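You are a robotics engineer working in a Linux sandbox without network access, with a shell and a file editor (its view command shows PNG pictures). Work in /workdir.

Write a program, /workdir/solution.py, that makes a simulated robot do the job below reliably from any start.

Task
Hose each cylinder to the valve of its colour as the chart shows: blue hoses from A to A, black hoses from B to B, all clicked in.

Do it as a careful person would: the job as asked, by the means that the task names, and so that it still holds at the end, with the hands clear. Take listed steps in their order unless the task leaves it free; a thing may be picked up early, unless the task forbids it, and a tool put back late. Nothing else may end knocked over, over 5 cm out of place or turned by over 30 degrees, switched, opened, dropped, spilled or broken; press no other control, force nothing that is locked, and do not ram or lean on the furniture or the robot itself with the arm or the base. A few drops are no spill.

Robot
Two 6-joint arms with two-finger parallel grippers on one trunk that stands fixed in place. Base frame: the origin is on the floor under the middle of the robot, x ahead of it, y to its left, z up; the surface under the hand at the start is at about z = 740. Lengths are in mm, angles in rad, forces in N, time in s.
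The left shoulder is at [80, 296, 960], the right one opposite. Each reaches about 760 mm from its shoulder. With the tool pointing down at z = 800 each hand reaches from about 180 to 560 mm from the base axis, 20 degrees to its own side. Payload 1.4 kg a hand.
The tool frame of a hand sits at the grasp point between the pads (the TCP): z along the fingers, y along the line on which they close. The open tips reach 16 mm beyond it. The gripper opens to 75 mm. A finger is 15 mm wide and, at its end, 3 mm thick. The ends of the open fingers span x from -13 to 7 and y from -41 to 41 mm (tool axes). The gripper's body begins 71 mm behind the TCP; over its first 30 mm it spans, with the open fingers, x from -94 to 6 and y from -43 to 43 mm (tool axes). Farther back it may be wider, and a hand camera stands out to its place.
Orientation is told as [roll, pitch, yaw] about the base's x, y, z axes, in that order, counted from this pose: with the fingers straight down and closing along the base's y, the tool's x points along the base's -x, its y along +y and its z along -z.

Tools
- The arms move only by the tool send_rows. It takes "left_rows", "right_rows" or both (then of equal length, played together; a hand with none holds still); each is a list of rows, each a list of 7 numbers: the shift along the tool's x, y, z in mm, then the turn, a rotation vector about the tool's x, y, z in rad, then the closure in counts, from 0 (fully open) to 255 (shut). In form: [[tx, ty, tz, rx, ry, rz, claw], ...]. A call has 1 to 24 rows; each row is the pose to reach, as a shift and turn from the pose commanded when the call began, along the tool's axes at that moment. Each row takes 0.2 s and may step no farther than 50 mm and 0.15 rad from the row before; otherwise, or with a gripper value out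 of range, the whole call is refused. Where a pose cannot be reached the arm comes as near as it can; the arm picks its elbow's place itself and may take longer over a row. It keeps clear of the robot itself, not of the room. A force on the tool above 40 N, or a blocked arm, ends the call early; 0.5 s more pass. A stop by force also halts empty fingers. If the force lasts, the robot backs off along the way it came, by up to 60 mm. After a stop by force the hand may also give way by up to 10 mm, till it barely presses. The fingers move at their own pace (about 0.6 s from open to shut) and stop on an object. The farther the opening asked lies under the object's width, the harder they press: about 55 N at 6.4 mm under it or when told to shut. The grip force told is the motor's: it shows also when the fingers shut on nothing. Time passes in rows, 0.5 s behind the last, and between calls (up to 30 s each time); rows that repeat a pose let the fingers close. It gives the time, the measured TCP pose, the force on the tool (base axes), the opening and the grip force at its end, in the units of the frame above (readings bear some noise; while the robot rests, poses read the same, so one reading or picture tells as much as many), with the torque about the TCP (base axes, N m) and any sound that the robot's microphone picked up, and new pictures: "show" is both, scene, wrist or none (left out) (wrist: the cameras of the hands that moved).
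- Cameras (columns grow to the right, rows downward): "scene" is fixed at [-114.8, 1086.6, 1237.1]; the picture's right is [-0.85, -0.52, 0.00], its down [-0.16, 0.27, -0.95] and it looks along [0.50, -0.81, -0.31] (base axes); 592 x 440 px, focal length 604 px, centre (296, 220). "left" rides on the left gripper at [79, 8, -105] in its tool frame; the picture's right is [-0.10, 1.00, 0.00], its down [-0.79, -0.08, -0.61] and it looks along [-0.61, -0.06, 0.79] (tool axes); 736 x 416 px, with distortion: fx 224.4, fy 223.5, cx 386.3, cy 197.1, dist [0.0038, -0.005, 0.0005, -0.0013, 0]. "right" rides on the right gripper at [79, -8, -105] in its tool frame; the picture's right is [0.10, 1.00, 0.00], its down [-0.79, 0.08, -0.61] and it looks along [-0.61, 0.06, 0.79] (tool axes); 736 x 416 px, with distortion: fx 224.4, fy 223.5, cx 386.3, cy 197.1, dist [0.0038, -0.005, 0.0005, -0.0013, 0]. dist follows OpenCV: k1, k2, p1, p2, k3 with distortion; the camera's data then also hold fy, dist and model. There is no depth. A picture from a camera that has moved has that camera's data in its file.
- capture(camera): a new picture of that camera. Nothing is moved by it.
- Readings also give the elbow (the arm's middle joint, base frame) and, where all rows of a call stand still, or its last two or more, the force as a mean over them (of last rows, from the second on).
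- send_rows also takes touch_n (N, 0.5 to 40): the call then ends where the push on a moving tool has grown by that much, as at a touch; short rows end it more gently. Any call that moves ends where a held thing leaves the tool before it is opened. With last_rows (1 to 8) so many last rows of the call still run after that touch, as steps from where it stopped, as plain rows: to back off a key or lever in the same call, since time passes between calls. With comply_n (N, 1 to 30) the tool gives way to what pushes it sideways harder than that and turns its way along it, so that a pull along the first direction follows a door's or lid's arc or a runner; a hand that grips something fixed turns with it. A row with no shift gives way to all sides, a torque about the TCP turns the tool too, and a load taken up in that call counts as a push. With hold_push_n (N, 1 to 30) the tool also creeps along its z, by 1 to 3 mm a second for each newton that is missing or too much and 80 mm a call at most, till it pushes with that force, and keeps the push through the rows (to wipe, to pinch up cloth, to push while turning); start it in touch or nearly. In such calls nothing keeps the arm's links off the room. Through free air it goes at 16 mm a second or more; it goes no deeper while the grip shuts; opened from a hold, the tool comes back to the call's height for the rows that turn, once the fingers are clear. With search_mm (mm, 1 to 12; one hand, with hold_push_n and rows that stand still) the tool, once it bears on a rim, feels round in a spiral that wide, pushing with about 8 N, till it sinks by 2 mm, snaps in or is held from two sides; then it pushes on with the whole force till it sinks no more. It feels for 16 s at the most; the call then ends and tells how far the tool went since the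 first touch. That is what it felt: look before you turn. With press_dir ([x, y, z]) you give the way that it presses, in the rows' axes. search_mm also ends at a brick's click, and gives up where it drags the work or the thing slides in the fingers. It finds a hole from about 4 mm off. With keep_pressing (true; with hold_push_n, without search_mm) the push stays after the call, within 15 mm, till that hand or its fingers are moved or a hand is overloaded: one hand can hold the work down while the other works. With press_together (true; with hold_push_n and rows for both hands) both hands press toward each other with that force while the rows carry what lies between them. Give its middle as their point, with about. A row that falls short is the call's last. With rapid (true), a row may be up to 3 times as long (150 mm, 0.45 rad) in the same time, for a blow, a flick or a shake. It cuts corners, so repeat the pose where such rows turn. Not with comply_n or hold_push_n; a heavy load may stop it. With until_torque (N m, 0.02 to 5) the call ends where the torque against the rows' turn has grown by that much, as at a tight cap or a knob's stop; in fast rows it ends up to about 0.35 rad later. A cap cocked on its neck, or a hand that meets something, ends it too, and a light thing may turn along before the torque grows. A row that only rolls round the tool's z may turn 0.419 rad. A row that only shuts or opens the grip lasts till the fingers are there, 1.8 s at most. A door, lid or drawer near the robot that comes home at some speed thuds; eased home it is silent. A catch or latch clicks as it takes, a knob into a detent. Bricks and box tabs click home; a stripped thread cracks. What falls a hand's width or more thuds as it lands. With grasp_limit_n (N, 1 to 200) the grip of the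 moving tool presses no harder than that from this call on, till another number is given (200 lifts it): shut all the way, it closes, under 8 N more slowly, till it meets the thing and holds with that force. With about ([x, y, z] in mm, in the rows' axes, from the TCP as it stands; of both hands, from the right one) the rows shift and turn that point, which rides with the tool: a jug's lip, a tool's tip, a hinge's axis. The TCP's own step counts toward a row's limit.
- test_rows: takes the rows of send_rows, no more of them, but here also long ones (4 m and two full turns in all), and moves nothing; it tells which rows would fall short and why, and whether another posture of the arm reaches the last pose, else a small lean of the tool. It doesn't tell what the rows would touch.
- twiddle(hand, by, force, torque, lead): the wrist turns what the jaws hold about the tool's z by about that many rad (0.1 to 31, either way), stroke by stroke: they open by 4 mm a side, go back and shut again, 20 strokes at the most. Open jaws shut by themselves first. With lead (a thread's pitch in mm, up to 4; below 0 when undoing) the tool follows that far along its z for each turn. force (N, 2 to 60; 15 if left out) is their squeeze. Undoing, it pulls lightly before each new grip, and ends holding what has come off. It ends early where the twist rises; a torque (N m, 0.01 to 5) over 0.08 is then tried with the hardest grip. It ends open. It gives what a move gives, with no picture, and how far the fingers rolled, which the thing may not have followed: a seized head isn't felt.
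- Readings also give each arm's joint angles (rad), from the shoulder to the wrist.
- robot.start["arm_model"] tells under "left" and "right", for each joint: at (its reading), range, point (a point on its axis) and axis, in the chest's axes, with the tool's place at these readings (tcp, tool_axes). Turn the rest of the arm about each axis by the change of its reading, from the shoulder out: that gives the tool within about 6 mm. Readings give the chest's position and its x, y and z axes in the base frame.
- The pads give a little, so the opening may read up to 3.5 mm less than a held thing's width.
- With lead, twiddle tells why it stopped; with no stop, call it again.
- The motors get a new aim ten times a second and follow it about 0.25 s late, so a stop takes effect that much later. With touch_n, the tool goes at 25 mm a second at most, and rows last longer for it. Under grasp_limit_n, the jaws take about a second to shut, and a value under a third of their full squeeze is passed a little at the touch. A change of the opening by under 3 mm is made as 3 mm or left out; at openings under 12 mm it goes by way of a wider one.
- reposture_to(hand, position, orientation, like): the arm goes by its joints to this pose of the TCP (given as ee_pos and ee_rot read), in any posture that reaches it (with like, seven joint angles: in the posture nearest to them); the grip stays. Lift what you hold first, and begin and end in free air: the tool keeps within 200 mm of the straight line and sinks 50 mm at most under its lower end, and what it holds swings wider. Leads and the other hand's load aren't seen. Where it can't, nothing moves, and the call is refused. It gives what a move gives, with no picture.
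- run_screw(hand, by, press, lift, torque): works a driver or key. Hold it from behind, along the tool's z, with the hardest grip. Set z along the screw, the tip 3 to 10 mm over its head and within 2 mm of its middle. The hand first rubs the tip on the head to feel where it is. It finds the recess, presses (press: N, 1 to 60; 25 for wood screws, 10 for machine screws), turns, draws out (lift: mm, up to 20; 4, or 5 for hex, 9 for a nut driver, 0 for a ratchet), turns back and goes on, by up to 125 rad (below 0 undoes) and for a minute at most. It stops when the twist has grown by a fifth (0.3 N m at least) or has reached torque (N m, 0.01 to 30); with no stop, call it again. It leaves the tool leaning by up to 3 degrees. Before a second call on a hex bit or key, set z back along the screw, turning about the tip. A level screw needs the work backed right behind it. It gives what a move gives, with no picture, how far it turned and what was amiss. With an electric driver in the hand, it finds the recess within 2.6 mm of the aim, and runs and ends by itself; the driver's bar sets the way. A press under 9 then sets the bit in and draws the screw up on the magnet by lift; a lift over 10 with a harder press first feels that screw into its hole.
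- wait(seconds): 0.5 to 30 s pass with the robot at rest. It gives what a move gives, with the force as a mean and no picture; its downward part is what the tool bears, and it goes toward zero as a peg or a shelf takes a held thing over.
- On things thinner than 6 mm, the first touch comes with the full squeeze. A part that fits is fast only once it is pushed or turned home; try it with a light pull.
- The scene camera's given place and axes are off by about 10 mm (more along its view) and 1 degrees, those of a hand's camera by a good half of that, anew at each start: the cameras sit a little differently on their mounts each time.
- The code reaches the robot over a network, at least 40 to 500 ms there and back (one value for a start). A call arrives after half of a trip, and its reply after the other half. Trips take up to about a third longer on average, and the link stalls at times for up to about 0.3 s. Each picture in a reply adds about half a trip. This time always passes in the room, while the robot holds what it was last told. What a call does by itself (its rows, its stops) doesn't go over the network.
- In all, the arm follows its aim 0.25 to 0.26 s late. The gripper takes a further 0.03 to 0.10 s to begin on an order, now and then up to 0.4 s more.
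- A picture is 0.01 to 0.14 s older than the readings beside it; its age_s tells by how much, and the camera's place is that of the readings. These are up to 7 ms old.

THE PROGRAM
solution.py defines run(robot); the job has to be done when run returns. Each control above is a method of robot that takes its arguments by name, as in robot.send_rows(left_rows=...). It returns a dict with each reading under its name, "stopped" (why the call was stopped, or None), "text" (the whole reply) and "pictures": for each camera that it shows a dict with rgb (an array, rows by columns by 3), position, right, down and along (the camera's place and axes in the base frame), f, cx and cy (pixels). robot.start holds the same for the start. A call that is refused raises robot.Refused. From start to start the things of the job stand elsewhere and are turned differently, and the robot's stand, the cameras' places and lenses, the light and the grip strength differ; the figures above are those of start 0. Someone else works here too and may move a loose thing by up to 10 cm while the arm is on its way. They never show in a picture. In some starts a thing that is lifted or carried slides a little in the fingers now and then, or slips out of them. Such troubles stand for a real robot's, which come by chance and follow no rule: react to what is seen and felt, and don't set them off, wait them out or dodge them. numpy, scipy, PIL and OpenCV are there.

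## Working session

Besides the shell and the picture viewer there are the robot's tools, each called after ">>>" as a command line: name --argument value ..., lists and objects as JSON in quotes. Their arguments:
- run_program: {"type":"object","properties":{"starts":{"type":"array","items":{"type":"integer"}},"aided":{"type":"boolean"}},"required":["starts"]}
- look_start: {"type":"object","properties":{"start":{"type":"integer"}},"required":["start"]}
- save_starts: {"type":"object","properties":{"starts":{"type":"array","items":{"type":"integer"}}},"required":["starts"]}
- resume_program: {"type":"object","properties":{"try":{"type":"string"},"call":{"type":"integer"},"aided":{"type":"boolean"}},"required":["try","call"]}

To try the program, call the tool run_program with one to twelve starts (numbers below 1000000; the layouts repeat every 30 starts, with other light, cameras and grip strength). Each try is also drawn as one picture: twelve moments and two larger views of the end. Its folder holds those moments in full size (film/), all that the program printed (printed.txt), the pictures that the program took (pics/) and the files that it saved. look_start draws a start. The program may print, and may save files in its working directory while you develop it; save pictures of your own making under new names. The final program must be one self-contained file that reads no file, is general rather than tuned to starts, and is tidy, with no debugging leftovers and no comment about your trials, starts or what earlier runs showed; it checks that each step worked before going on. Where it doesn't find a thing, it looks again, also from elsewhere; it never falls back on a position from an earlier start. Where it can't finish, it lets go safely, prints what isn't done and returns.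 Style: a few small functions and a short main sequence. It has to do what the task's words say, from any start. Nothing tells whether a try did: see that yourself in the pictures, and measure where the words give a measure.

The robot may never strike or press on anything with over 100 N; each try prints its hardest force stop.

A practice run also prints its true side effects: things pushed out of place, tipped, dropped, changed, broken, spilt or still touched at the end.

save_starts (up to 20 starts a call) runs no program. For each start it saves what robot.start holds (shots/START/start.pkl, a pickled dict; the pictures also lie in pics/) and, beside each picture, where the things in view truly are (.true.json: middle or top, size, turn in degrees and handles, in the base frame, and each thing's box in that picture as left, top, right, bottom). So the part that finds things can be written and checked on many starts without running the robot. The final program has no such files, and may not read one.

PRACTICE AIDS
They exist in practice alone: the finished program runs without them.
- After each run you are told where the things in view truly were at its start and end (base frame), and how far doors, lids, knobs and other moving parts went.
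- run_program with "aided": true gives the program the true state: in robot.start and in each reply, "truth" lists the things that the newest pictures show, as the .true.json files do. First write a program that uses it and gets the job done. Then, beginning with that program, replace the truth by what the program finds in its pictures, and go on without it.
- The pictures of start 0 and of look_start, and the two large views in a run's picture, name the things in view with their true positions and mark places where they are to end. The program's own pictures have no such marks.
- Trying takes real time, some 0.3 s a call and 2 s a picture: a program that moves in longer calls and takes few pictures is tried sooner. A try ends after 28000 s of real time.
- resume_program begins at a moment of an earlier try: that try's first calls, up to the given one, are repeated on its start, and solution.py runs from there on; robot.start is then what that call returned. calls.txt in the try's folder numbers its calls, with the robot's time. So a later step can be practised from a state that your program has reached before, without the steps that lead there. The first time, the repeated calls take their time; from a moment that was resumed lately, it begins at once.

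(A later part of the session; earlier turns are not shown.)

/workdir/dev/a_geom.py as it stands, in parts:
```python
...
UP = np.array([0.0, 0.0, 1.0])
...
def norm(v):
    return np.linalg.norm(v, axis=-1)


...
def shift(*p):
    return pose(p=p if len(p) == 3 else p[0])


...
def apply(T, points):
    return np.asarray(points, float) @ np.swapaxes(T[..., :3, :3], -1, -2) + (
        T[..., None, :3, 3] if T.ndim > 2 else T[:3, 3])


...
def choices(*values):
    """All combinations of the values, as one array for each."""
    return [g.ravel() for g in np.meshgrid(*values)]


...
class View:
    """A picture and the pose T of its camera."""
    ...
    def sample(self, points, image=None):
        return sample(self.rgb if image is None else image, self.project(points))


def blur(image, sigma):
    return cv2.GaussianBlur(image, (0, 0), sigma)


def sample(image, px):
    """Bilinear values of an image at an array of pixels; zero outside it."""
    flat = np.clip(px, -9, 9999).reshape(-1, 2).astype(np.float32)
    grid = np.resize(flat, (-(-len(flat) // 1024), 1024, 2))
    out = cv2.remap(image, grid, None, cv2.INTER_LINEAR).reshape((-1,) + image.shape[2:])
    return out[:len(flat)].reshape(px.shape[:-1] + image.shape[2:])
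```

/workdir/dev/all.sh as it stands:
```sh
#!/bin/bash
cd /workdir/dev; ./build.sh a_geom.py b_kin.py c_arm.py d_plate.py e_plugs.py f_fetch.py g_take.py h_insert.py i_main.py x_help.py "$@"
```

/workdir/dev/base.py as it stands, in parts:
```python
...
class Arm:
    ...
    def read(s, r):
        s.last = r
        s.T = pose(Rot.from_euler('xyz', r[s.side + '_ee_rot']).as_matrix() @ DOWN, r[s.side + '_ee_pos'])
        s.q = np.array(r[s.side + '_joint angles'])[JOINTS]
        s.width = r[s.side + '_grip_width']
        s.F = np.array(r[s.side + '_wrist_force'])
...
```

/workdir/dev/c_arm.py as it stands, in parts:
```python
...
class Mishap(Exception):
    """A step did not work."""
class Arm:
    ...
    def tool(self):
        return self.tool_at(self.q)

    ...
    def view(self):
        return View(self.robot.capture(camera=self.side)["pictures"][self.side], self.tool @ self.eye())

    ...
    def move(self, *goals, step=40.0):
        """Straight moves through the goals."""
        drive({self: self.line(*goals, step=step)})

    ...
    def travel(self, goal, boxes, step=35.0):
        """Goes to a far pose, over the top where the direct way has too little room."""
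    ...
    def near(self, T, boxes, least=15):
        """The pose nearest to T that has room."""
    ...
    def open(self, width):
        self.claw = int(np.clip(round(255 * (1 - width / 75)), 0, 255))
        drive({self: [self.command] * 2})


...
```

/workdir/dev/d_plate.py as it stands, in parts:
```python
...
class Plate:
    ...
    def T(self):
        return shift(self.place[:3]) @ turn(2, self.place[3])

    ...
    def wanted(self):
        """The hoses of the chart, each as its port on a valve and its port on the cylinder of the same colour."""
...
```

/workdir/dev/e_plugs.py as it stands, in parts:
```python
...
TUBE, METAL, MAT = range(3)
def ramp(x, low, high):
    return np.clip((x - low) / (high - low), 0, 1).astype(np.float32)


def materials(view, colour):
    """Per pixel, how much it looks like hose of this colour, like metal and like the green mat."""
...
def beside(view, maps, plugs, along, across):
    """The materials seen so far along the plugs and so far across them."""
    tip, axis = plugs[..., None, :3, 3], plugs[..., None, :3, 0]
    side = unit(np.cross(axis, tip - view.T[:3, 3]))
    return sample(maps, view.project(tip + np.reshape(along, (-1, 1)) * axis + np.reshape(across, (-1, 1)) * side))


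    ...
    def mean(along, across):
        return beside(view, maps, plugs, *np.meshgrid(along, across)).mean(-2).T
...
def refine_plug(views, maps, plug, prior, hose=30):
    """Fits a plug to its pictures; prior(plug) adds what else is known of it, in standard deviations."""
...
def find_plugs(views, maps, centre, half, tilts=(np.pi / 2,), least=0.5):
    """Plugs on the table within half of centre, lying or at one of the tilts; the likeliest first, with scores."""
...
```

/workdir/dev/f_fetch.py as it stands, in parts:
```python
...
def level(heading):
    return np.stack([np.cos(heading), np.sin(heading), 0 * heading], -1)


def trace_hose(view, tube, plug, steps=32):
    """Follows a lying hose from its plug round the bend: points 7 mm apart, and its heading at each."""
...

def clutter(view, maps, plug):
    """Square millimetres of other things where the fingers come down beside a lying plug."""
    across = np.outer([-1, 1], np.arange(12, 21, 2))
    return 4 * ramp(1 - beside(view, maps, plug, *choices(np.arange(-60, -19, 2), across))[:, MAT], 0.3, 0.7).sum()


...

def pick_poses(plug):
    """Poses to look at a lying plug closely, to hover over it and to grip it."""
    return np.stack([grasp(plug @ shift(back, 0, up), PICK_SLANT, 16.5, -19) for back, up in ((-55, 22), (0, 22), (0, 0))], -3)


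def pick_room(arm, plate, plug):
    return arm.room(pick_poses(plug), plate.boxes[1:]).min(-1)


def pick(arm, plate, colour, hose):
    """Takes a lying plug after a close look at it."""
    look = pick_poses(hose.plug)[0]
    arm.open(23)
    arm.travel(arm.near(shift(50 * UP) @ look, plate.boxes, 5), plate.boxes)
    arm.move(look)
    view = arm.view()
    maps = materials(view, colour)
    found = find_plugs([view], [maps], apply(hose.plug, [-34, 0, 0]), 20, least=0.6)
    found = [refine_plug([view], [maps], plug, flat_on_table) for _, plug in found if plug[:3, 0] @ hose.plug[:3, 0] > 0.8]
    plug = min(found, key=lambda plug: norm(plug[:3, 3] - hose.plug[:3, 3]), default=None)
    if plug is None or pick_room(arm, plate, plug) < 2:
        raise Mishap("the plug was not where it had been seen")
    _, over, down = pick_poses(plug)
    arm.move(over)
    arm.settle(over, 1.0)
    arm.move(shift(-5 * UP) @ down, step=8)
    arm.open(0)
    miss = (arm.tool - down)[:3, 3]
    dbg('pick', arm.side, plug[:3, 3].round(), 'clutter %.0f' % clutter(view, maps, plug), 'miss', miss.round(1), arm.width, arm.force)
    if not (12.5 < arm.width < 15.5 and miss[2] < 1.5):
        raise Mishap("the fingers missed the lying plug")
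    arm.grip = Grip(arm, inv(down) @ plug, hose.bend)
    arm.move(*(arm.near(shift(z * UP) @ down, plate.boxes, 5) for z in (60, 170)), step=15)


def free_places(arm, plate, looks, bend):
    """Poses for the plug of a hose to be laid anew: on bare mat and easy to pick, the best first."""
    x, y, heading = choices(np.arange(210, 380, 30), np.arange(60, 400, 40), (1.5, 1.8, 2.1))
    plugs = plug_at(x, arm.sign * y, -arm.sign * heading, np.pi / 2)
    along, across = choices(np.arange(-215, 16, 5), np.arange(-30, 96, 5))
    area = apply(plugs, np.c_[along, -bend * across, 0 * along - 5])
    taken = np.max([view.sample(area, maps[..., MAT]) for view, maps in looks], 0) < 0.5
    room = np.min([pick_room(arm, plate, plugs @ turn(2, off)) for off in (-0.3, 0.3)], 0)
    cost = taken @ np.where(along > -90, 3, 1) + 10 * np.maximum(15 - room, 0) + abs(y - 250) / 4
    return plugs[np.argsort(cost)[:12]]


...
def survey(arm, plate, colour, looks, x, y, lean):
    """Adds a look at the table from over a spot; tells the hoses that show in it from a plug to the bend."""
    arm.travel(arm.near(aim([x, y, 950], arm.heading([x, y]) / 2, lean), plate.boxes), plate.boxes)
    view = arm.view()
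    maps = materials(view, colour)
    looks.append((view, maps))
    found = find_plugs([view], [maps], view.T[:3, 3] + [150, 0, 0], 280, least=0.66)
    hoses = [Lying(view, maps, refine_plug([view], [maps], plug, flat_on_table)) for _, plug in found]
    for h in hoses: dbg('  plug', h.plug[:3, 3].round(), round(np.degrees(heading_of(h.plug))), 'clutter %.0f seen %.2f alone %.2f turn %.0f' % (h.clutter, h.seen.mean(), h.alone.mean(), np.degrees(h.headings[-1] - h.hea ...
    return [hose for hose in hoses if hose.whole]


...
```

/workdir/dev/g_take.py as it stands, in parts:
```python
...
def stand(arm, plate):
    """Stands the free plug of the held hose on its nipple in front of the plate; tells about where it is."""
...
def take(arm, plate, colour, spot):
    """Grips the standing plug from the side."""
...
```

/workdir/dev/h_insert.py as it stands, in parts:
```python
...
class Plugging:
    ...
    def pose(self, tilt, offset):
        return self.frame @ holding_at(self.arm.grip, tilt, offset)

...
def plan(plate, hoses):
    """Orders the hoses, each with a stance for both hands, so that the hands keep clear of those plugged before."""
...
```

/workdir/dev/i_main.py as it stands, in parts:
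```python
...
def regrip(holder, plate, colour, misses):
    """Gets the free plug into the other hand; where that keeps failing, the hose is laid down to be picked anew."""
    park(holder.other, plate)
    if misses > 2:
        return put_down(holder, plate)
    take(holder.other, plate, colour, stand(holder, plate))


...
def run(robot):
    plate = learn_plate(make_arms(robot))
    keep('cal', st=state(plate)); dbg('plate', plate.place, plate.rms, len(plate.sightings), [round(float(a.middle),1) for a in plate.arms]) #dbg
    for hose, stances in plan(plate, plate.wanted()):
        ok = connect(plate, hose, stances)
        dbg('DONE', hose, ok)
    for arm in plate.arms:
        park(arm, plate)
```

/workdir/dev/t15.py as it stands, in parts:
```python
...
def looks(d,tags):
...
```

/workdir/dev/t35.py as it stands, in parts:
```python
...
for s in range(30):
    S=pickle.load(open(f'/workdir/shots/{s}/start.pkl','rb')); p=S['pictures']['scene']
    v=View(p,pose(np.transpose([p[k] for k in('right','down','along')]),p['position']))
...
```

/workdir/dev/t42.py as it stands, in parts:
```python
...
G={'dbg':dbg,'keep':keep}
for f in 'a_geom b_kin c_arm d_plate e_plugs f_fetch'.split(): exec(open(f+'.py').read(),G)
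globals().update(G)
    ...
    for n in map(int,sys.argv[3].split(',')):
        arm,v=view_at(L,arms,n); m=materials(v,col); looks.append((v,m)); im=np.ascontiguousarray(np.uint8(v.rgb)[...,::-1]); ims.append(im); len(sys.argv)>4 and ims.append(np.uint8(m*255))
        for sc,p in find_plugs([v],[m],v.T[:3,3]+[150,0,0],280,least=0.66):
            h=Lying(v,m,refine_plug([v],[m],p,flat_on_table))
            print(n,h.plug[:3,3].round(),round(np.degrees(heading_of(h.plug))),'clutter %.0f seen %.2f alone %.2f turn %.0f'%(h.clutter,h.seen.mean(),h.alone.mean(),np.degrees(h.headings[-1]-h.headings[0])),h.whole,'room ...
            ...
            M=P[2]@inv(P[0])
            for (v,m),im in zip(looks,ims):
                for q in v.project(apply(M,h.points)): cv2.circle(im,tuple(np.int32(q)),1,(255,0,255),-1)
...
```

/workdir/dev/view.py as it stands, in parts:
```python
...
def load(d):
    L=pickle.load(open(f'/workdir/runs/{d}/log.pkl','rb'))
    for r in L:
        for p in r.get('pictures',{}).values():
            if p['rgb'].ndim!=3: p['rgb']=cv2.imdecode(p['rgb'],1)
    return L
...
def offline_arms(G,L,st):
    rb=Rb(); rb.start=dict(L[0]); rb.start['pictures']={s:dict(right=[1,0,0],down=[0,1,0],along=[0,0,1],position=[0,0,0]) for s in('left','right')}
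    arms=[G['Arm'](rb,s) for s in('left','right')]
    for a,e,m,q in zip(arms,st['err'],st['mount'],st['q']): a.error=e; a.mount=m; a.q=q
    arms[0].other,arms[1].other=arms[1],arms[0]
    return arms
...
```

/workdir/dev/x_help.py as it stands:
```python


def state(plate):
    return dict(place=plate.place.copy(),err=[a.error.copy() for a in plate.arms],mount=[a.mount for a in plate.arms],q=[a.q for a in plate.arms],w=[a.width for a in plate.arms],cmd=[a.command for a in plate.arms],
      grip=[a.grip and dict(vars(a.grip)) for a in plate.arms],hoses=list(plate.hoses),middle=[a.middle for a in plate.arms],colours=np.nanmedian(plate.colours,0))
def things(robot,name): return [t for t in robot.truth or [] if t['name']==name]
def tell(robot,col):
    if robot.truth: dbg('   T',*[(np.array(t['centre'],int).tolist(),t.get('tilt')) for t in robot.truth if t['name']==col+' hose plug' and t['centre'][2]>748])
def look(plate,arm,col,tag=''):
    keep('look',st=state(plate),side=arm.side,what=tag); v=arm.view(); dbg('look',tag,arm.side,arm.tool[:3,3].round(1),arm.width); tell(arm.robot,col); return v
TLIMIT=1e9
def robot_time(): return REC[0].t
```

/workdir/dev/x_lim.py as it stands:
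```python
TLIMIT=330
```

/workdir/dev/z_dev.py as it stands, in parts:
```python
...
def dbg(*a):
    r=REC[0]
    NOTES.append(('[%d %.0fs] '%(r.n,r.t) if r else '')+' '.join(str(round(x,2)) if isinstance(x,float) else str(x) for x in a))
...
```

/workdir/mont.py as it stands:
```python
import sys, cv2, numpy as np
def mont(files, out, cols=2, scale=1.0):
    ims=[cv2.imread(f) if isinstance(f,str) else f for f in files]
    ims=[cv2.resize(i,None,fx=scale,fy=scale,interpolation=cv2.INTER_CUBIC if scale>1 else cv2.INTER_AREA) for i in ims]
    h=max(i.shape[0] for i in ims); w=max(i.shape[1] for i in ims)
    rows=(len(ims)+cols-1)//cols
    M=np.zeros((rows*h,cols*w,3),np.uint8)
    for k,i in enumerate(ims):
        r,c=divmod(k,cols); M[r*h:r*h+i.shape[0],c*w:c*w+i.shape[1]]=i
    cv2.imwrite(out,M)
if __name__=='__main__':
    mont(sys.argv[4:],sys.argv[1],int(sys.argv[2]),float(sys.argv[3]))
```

View /workdir/v/m.png

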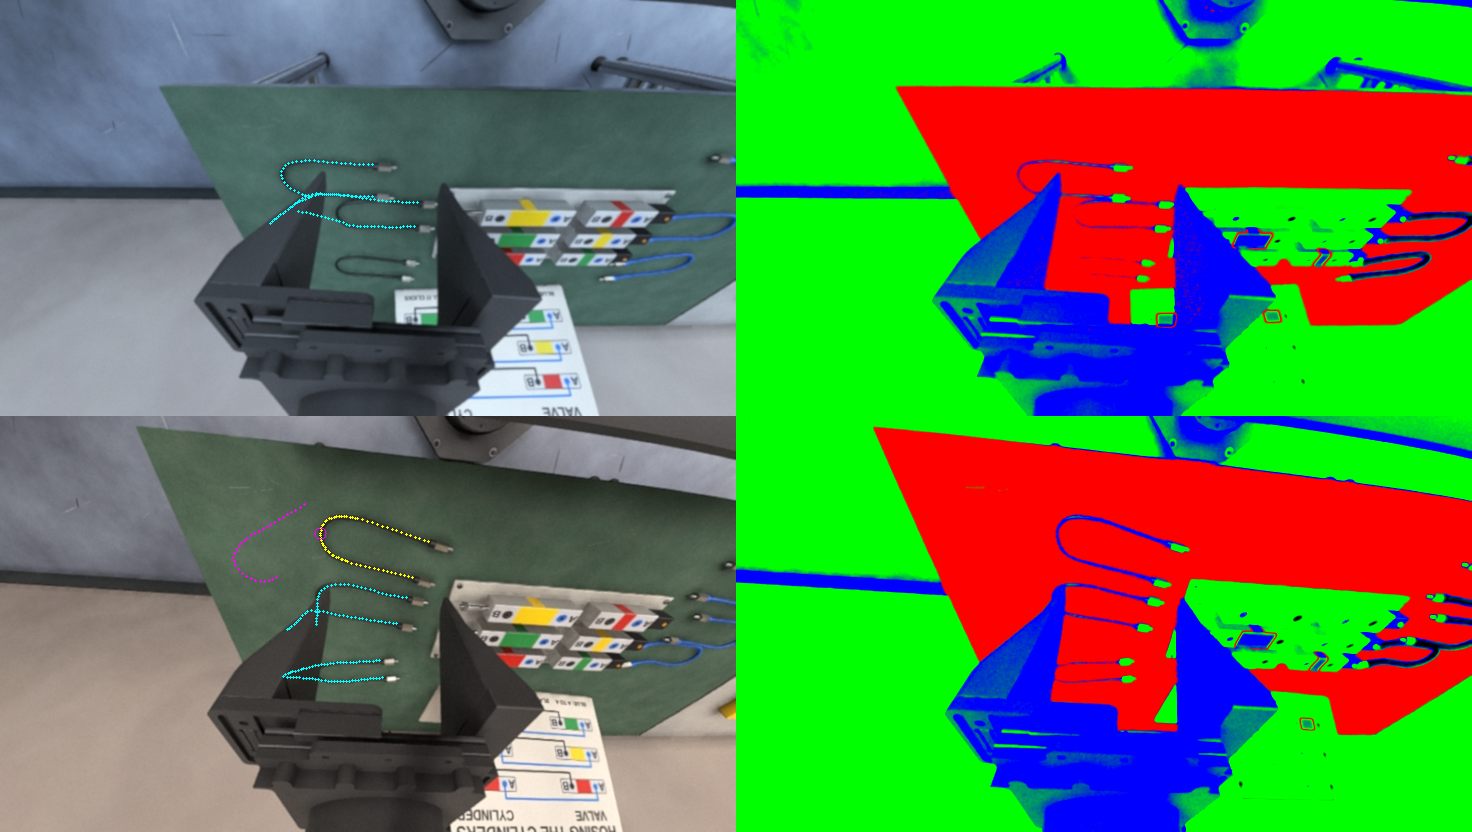

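```bash
cd /workdir/dev; python3 - <<'E'
s=open('f_fetch.py').read()
a=s.index('def clutter'); b=s.index('def pick_poses')
s=s[:a]+'''class Look:
    """A picture of the table with its lying plugs of one colour, and maps of such hose and of bare mat."""

    def __init__(self, view, colour, centre, half):
        maps, disc = materials(view, colour), cv2.getStructuringElement(cv2.MORPH_ELLIPSE, (13, 13))
        dark = cv2.morphologyEx(np.log(blur(view.rgb[..., 1], 0.6) + 4), cv2.MORPH_BLACKHAT, disc)
        line = ramp(dark, 0.2, 0.5) * ramp(cv2.morphologyEx(maps[..., MAT], cv2.MORPH_CLOSE, disc), 0.8, 1)
        self.view, self.bare = view, np.minimum(maps[..., MAT], 1 - line)
        self.tube = blur(maps[..., TUBE] if colour == "blue" else line, 1.0)
        found = find_plugs([view], [maps], centre, half, least=0.6)[:10]
        self.plugs = [refine_plug([view], [maps], plug, flat_on_table) for _, plug in found]

    def clutter(self, plug):
        """Square millimetres of other things where the fingers come down beside a plug."""
        across = np.outer([-1, 1], np.arange(12, 21, 2))
        return 4 * ramp(1 - beside(self.view, self.bare, plug, *choices(np.arange(-60, -19, 2), across)), 0.4, 0.8).sum()


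class Lying:
    """A hose on the table, traced in a picture from one of its plugs."""

    def __init__(self, look, plug):
        view, self.plug, self.clutter = look.view, plug, look.clutter(plug)
        self.points, self.headings = trace_hose(view, look.tube, plug)
        turned = self.headings[-1] - self.headings[0]
        self.bend, self.seen = np.sign(turned), view.sample(self.points, look.tube) > 0.35
        self.whole = abs(turned) > 1.9 and self.seen.mean() > 0.85
        gaps = np.outer([-1, 1], 5 + norm(plug[:3, 3] - view.T[:3, 3]) / 50 + np.array([0, 4, 8])).reshape(6, 1, 1)
        self.alone = view.sample(self.points + gaps * level(self.headings + np.pi / 2), look.bare).min(0) > 0.35
        self.cost = plug[0, 3] + 2 * min(self.clutter, 100) + 300 * (1 - self.alone.mean())


'''+s[b:]
a=s.index('def pick(arm'); b=s.index('    _, over, down = pick_poses')
s=s[:a]+'''def pick(arm, plate, colour, hose):
    """Takes a lying plug after a close look at it."""
    close = pick_poses(hose.plug)[0]
    arm.open(23)
    arm.travel(arm.near(shift(50 * UP) @ close, plate.boxes, 5), plate.boxes)
    arm.move(close)
    look = Look(arm.view(), colour, apply(hose.plug, [-34, 0, 0]), 20)
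    plug = min(look.plugs, key=lambda plug: norm(plug[:3, 3] - hose.plug[:3, 3]), default=None)
    if plug is None or plug[:3, 0] @ hose.plug[:3, 0] < 0.8 or pick_room(arm, plate, plug) < 2:
        raise Mishap("the plug was not where it had been seen")
'''+s[b:]
s=s.replace("'clutter %.0f' % clutter(view, maps, plug)","'clutter %.0f %.0f' % (hose.clutter, look.clutter(plug))")
s=s.replace("[view.sample(area, maps[..., MAT]) for view, maps in looks]","[look.view.sample(area, look.bare) for look in looks]")
a=s.index('    view = arm.view()\n    maps = materials(view, colour)\n    looks.append'); b=s.index('    for h in hoses: dbg')
s=s[:a]+'''    looks.append(Look(arm.view(), colour, arm.tool[:3, 3] + [100, 0, 0], 280))
    hoses = [Lying(looks[-1], plug) for plug in looks[-1].plugs]
'''+s[b:]
open('f_fetch.py','w').write(s)
s=open('t42.py').read()
s=s.replace("m=materials(v,col); looks.append((v,m));","lk=Look(v,col,arm.tool[:3,3]+[100,0,0],280); looks.append(lk); m=np.dstack([lk.tube,0*lk.tube,lk.bare]);")
s=s.replace("for sc,p in find_plugs([v],[m],v.T[:3,3]+[150,0,0],280,least=0.66):","for p in lk.plugs:").replace("Lying(v,m,refine_plug([v],[m],p,flat_on_table))","Lying(lk,p)").replace("for (v,m),im in zip(looks,ims):","for v,im in zip([l.view for l in looks],ims):")
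open('t42.py','w').write(s)
E
python3 t42.py 041_start39 black 49 1;  cp ../v/m.png ../v/m1.png; python3 t42.py 041_start42 blue 48 1; python3 -c "
import cv2,numpy as np
cv2.imwrite('/workdir/v/m.png',np.vstack([cv2.imread('/workdir/v/m1.png'),cv2.imread('/workdir/v/m.png')]))"
```

```text
49 [ 424. -314.  747.] 91 clutter 0 seen 0.58 alone 0.94 turn 180 False room 71
49 [ 496. -233.  747.] 89 clutter 0 seen 0.64 alone 0.94 turn -160 False room 79
49 [ 363. -312.  747.] 86 clutter 0 seen 0.39 alone 0.91 turn 144 False room 112
49 [ 436. -232.  747.] 87 clutter 0 seen 0.76 alone 0.88 turn 180 False room 79
49 [ 419. -350.  747.] -105 clutter 0 seen 0.18 alone 0.33 turn 5 False room -5
48 [393. 437. 747.] -120 clutter 49 seen 1.00 alone 0.67 turn 175 True room -199
48 [602. 389. 747.] -66 clutter 0 seen 0.55 alone 0.67 turn -10 False room -42
48 [352. 458. 747.] -115 clutter 1 seen 1.00 alone 0.70 turn -175 True room -117
48 [658. 414. 747.] -65 clutter 0 seen 0.55 alone 0.55 turn 0 False room -227
48 [461. 410. 747.] -85 clutter 243 seen 1.00 alone 0.33 turn 175 True room -17
48 [496. 423. 747.] -42 clutter 279 seen 1.00 alone 0.52 turn -119 True room 50
drag [352. 458. 747.] [array([462., 615., 756.]), array([353., 470., 796.]), array([349., 530., 756.])] [330.  340.  746.8] -85.94366926962348 0.11841583251953125
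```

View /workdir/v/m.png

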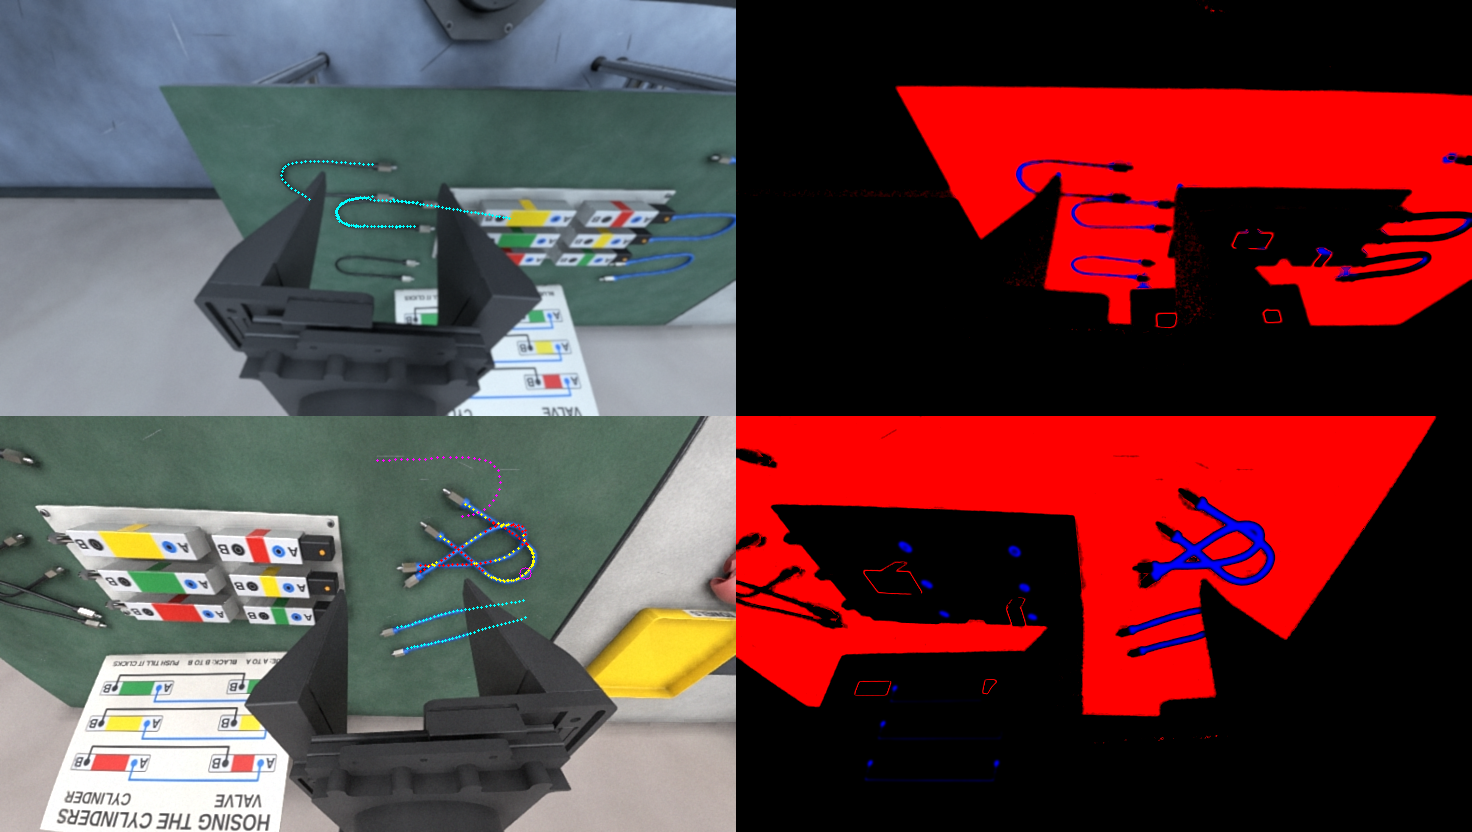

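```bash
cd /workdir/dev; cat > t43.py <<'E'
from view import *
G={'dbg':dbg,'keep':keep}
for f in 'a_geom b_kin c_arm d_plate e_plugs'.split(): exec(open(f+'.py').read(),G)
globals().update(G)
ims=[]; o=[]
for s in range(30):
    S=pickle.load(open(f'/workdir/shots/{s}/start.pkl','rb')); p=S['pictures']['right']
    v=View(p,pose(np.transpose([p[k] for k in('right','down','along')]),p['position']))
    maps=materials(v,'black'); disc=cv2.getStructuringElement(cv2.MORPH_ELLIPSE,(13,13))
    dark=cv2.morphologyEx(np.log(blur(v.rgb[...,1],0.8)+4),cv2.MORPH_BLACKHAT,disc); on=ramp(cv2.morphologyEx(maps[...,MAT],cv2.MORPH_CLOSE,disc),0.8,1)
    far=(cv2.erode(np.uint8((maps[...,MAT]>0.9)&(dark<0.2)),np.ones((15,15)))>0)
    ridge=(dark==cv2.dilate(dark,np.ones((3,1))))&(dark>0.15)&(on>0.9)
    o.append('%d: %.2f/%.2f'%(s,np.percentile(dark[far],99.5),np.percentile(dark[ridge],40) if ridge.sum()>50 else 0))
    if s in(3,7,9,12,14,16,22,25): ims.append(np.uint8(255*ramp(dark,0.1,0.3)*on)[30:330,120:620,None].repeat(3,2))
print(*o,sep='  '); mont(ims,'/workdir/v/m.png',4)
E
python3 t43.py
```

```text
0: 0.06/0.28  1: 0.05/0.24  2: 0.08/0.22  3: 0.05/0.23  4: 0.05/0.28  5: 0.05/0.24  6: 0.05/0.24  7: 0.08/0.20  8: 0.06/0.25  9: 0.05/0.26  10: 0.06/0.29  11: 0.06/0.23  12: 0.05/0.25  13: 0.05/0.30  14: 0.05/0.26  15: 0.06/0.36  16: 0.06/0.24  17: 0.08/0.26  18: 0.06/0.25  19: 0.05/0.27  20: 0.06/0.25  21: 0.07/0.24  22: 0.05/0.21  23: 0.04/0.24  24: 0.05/0.26  25: 0.05/0.23  26: 0.08/0.25  27: 0.07/0.27  28: 0.05/0.26  29: 0.05/0.22
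```

View /workdir/v/m.png

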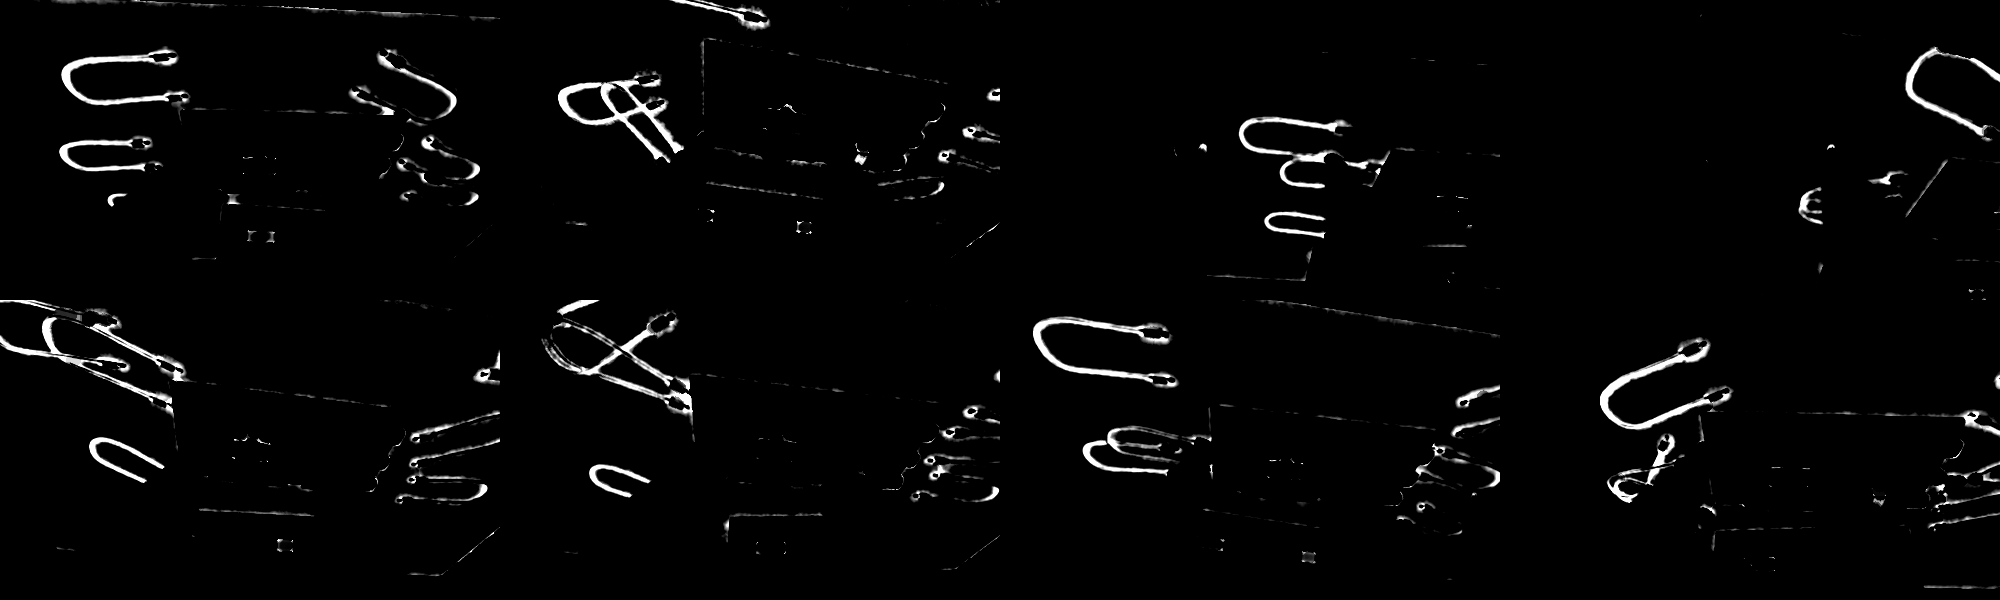

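```bash
cd /workdir/dev; python3 - <<'E'
s=open('f_fetch.py').read()
a=s.index('        dark = cv2.morph'); b=s.index('        found = find_plugs([view], [maps], centre')
s=s[:a]+'''        on_mat = ramp(cv2.morphologyEx(maps[..., MAT], cv2.MORPH_CLOSE, disc), 0.8, 1)
        line = ramp(cv2.morphologyEx(np.log(blur(view.rgb[..., 1], 0.8) + 4), cv2.MORPH_BLACKHAT, disc), 0.08, 0.33)
        self.view, self.bare = view, np.minimum(maps[..., MAT], 1 - line)
        self.tube = blur(maps[..., TUBE] if colour == "blue" else np.maximum(line, maps[..., TUBE]) * on_mat, 1.0)
'''+s[b:]
s=s.replace("self.seen.mean() > 0.85","self.seen.mean() > 0.8")
open('f_fetch.py','w').write(s)
E
python3 t42.py 041_start39 black 49 1; python3 t42.py 041_start36 black 49 1; python3 t42.py 041_start32 black 44 1 | head -4;  python3 t42.py 041_start39 black 54 1; echo TLIMIT=1500 > x_lim.py; ./all.sh x_lim.py; python3 - <<'E'
# dry check of the planner with the new grips
import sys; sys.path.insert(0,'/workdir/dev')
from view import *
G={'dbg':dbg,'keep':keep}
for f in 'a_geom b_kin c_arm d_plate e_plugs f_fetch g_take h_insert'.split(): exec(open('/workdir/dev/'+f+'.py').read(),G)
globals().update(G)
for d in ('041_start32','041_start39','041_start42'):
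    L=load(d); st=[r for r in L if r.get('tag')=='cal'][0]['st']; arms=offline_arms(G,L,st); plate=Plate(arms); plate.place=st['place']; plate.colours=[st['colours']]
    plan(plate,plate.wanted())
E
```

```text
49 [ 424. -314.  747.] 91 clutter 5 seen 1.00 alone 0.94 turn 180 True room 71
49 [ 496. -233.  747.] 89 clutter 0 seen 1.00 alone 0.94 turn -160 True room 79
49 [ 363. -312.  747.] 86 clutter 3 seen 0.91 alone 0.85 turn 150 True room 112
49 [ 436. -232.  747.] 87 clutter 1 seen 0.91 alone 0.79 turn 180 True room 79
49 [ 419. -350.  747.] -105 clutter 4 seen 0.27 alone 0.24 turn 15 False room -5
drag [ 363. -312.  747.] [array([ 391., -499.,  756.]), array([ 331., -307.,  796.]), array([ 327., -367.,  756.])] [ 300.  -180.   746.8] 85.94366926962348 0.12169194221496582
49 [ 399. -225.  747.] 79 clutter 0 seen 0.61 alone 0.91 turn 10 False room 105
49 [ 459. -235.  747.] 79 clutter 0 seen 0.55 alone 0.79 turn -5 False room 106
49 [ 364. -221.  747.] 75 clutter 0 seen 1.00 alone 1.00 turn -165 True room 98
49 [ 304. -206.  747.] 76 clutter 0 seen 1.00 alone 1.00 turn 180 True room 53
49 [ 609. -250.  747.] 98 clutter 7 seen 0.67 alone 0.64 turn -46 False room -314
49 [ 549. -260.  747.] 100 clutter 4 seen 0.58 alone 0.52 turn 26 False room -159
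drag [ 304. -206.  747.] [array([ 297., -395.,  756.]), array([ 306., -214.,  796.]), array([ 320., -272.,  756.])] [ 240.  -100.   746.8] 103.13240312354819 0.1248626708984375
44 [ 240. -177.  747.] 75 clutter 6 seen 0.97 alone 1.00 turn 170 True room -16
44 [ 349. -271.  747.] 102 clutter 0 seen 0.79 alone 0.58 turn 46 False room 94
44 [ 466. -306.  747.] 77 clutter 2 seen 0.55 alone 0.42 turn 72 False room 120
44 [ 289. -285.  747.] 102 clutter 0 seen 0.97 alone 0.91 turn 83 False room 104
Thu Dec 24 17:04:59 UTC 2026
colours [[0.95, 0.24, 0.18], [0.73, 0.67, 0.15], [0.36, 0.83, 0.42]] [[0.74, 0.66, 0.12], [0.36, 0.84, 0.41], [0.94, 0.27, 0.21]]
plan (5, 3) [[0, -90, 36], [0, 90, 36]] (8, 6) [[0, -90, 36], [130, 100, 36]] (1, 11) [[5, -70, 36], [0, 90, 36]] (0, 10) [[0, -90, 36], [304, 80, 36]] (9, 7) [[331, -55, 36], [11, 65, 36]] (4, 2) [[63, -110, 36], [259, 55, 36]]
colours [[0.94, 0.25, 0.23], [0.73, 0.66, 0.15], [0.31, 0.82, 0.48]] [[0.73, 0.66, 0.14], [0.3, 0.83, 0.48], [0.94, 0.25, 0.23]]
plan (5, 3) [[0, -90, 36], [0, 90, 36]] (0, 10) [[0, -90, 36], [0, 80, 36]] (9, 7) [[42, -60, 36], [10, 65, 36]] (8, 6) [[0, -90, 36], [449, 100, 36]] (1, 11) [[191, -40, 36], [10, 65, 36]] (4, 2) [[93, -100, 36], [171, 40, 36]]
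colours [[0.95, 0.24, 0.21], [0.75, 0.65, 0.13], [0.33, 0.83, 0.45]] [[0.75, 0.65, 0.11], [0.33, 0.83, 0.45], [0.93, 0.28, 0.25]]
plan (8, 6) [[0, -80, 36], [0, 80, 36]] (5, 3) [[205, -75, 36], [0, 90, 36]] (0, 10) [[0, -85, 36], [195, 60, 43]] (1, 11) [[191, -40, 36], [0, 80, 36]] (9, 7) [[331, -55, 36], [11, 65, 36]] (4, 2) [[133, -65, 36], [171, 40, 36]]Traceback (most recent call last):
  File "/workdir/dev/t42.py", line 18, in <module>
    arm,v=view_at(L,arms,n); lk=Look(v,col,arm.tool[:3,3]+[100,0,0],280); looks.append(lk); m=np.dstack([lk.tube,0*lk.tube,lk.bare]); im=np.ascontiguousarray(np.uint8(v.rgb)[...,::-1]); ims.append(im); len(sys.argv)>4 and ims.append(np.uint8(m*255))
          ~~~~~~~^^^^^^^^^^
  File "/workdir/dev/t42.py", line 11, in view_at
    r=[r for r in L if r['n']==n and r.get('pictures')][0]; side=list(r['pictures'])[0]
      ~~~~~~~~~~~~~~~~~~~~~~~~~~~~~~~~~~~~~~~~~~~~~~~~~^^^
IndexError: list index out of range
```

```bash
cd /workdir/dev; python3 - <<'E'
s=open('f_fetch.py').read()
s=s.replace("self.whole = abs(turned) > 1.9 and","self.whole = abs(turned) > 1.9 and abs(self.headings[14] - self.headings[0]) < 1.1 and")
open('f_fetch.py','w').write(s)
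s=open('i_main.py').read()
s=s.replace("    take(holder.other, plate, colour, stand(holder, plate))","    take(holder.other, plate, colour, stand(holder, plate))")
s=s.replace("        dbg('DONE', hose, ok)\n","        dbg('DONE', hose, ok)\n        if robot_time() > TLIMIT - 60: break #dbg\n")
open('i_main.py','w').write(s)
E
echo TLIMIT=520 > x_lim.py; ./all.sh x_lim.py
```

```text
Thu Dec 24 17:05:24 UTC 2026
```

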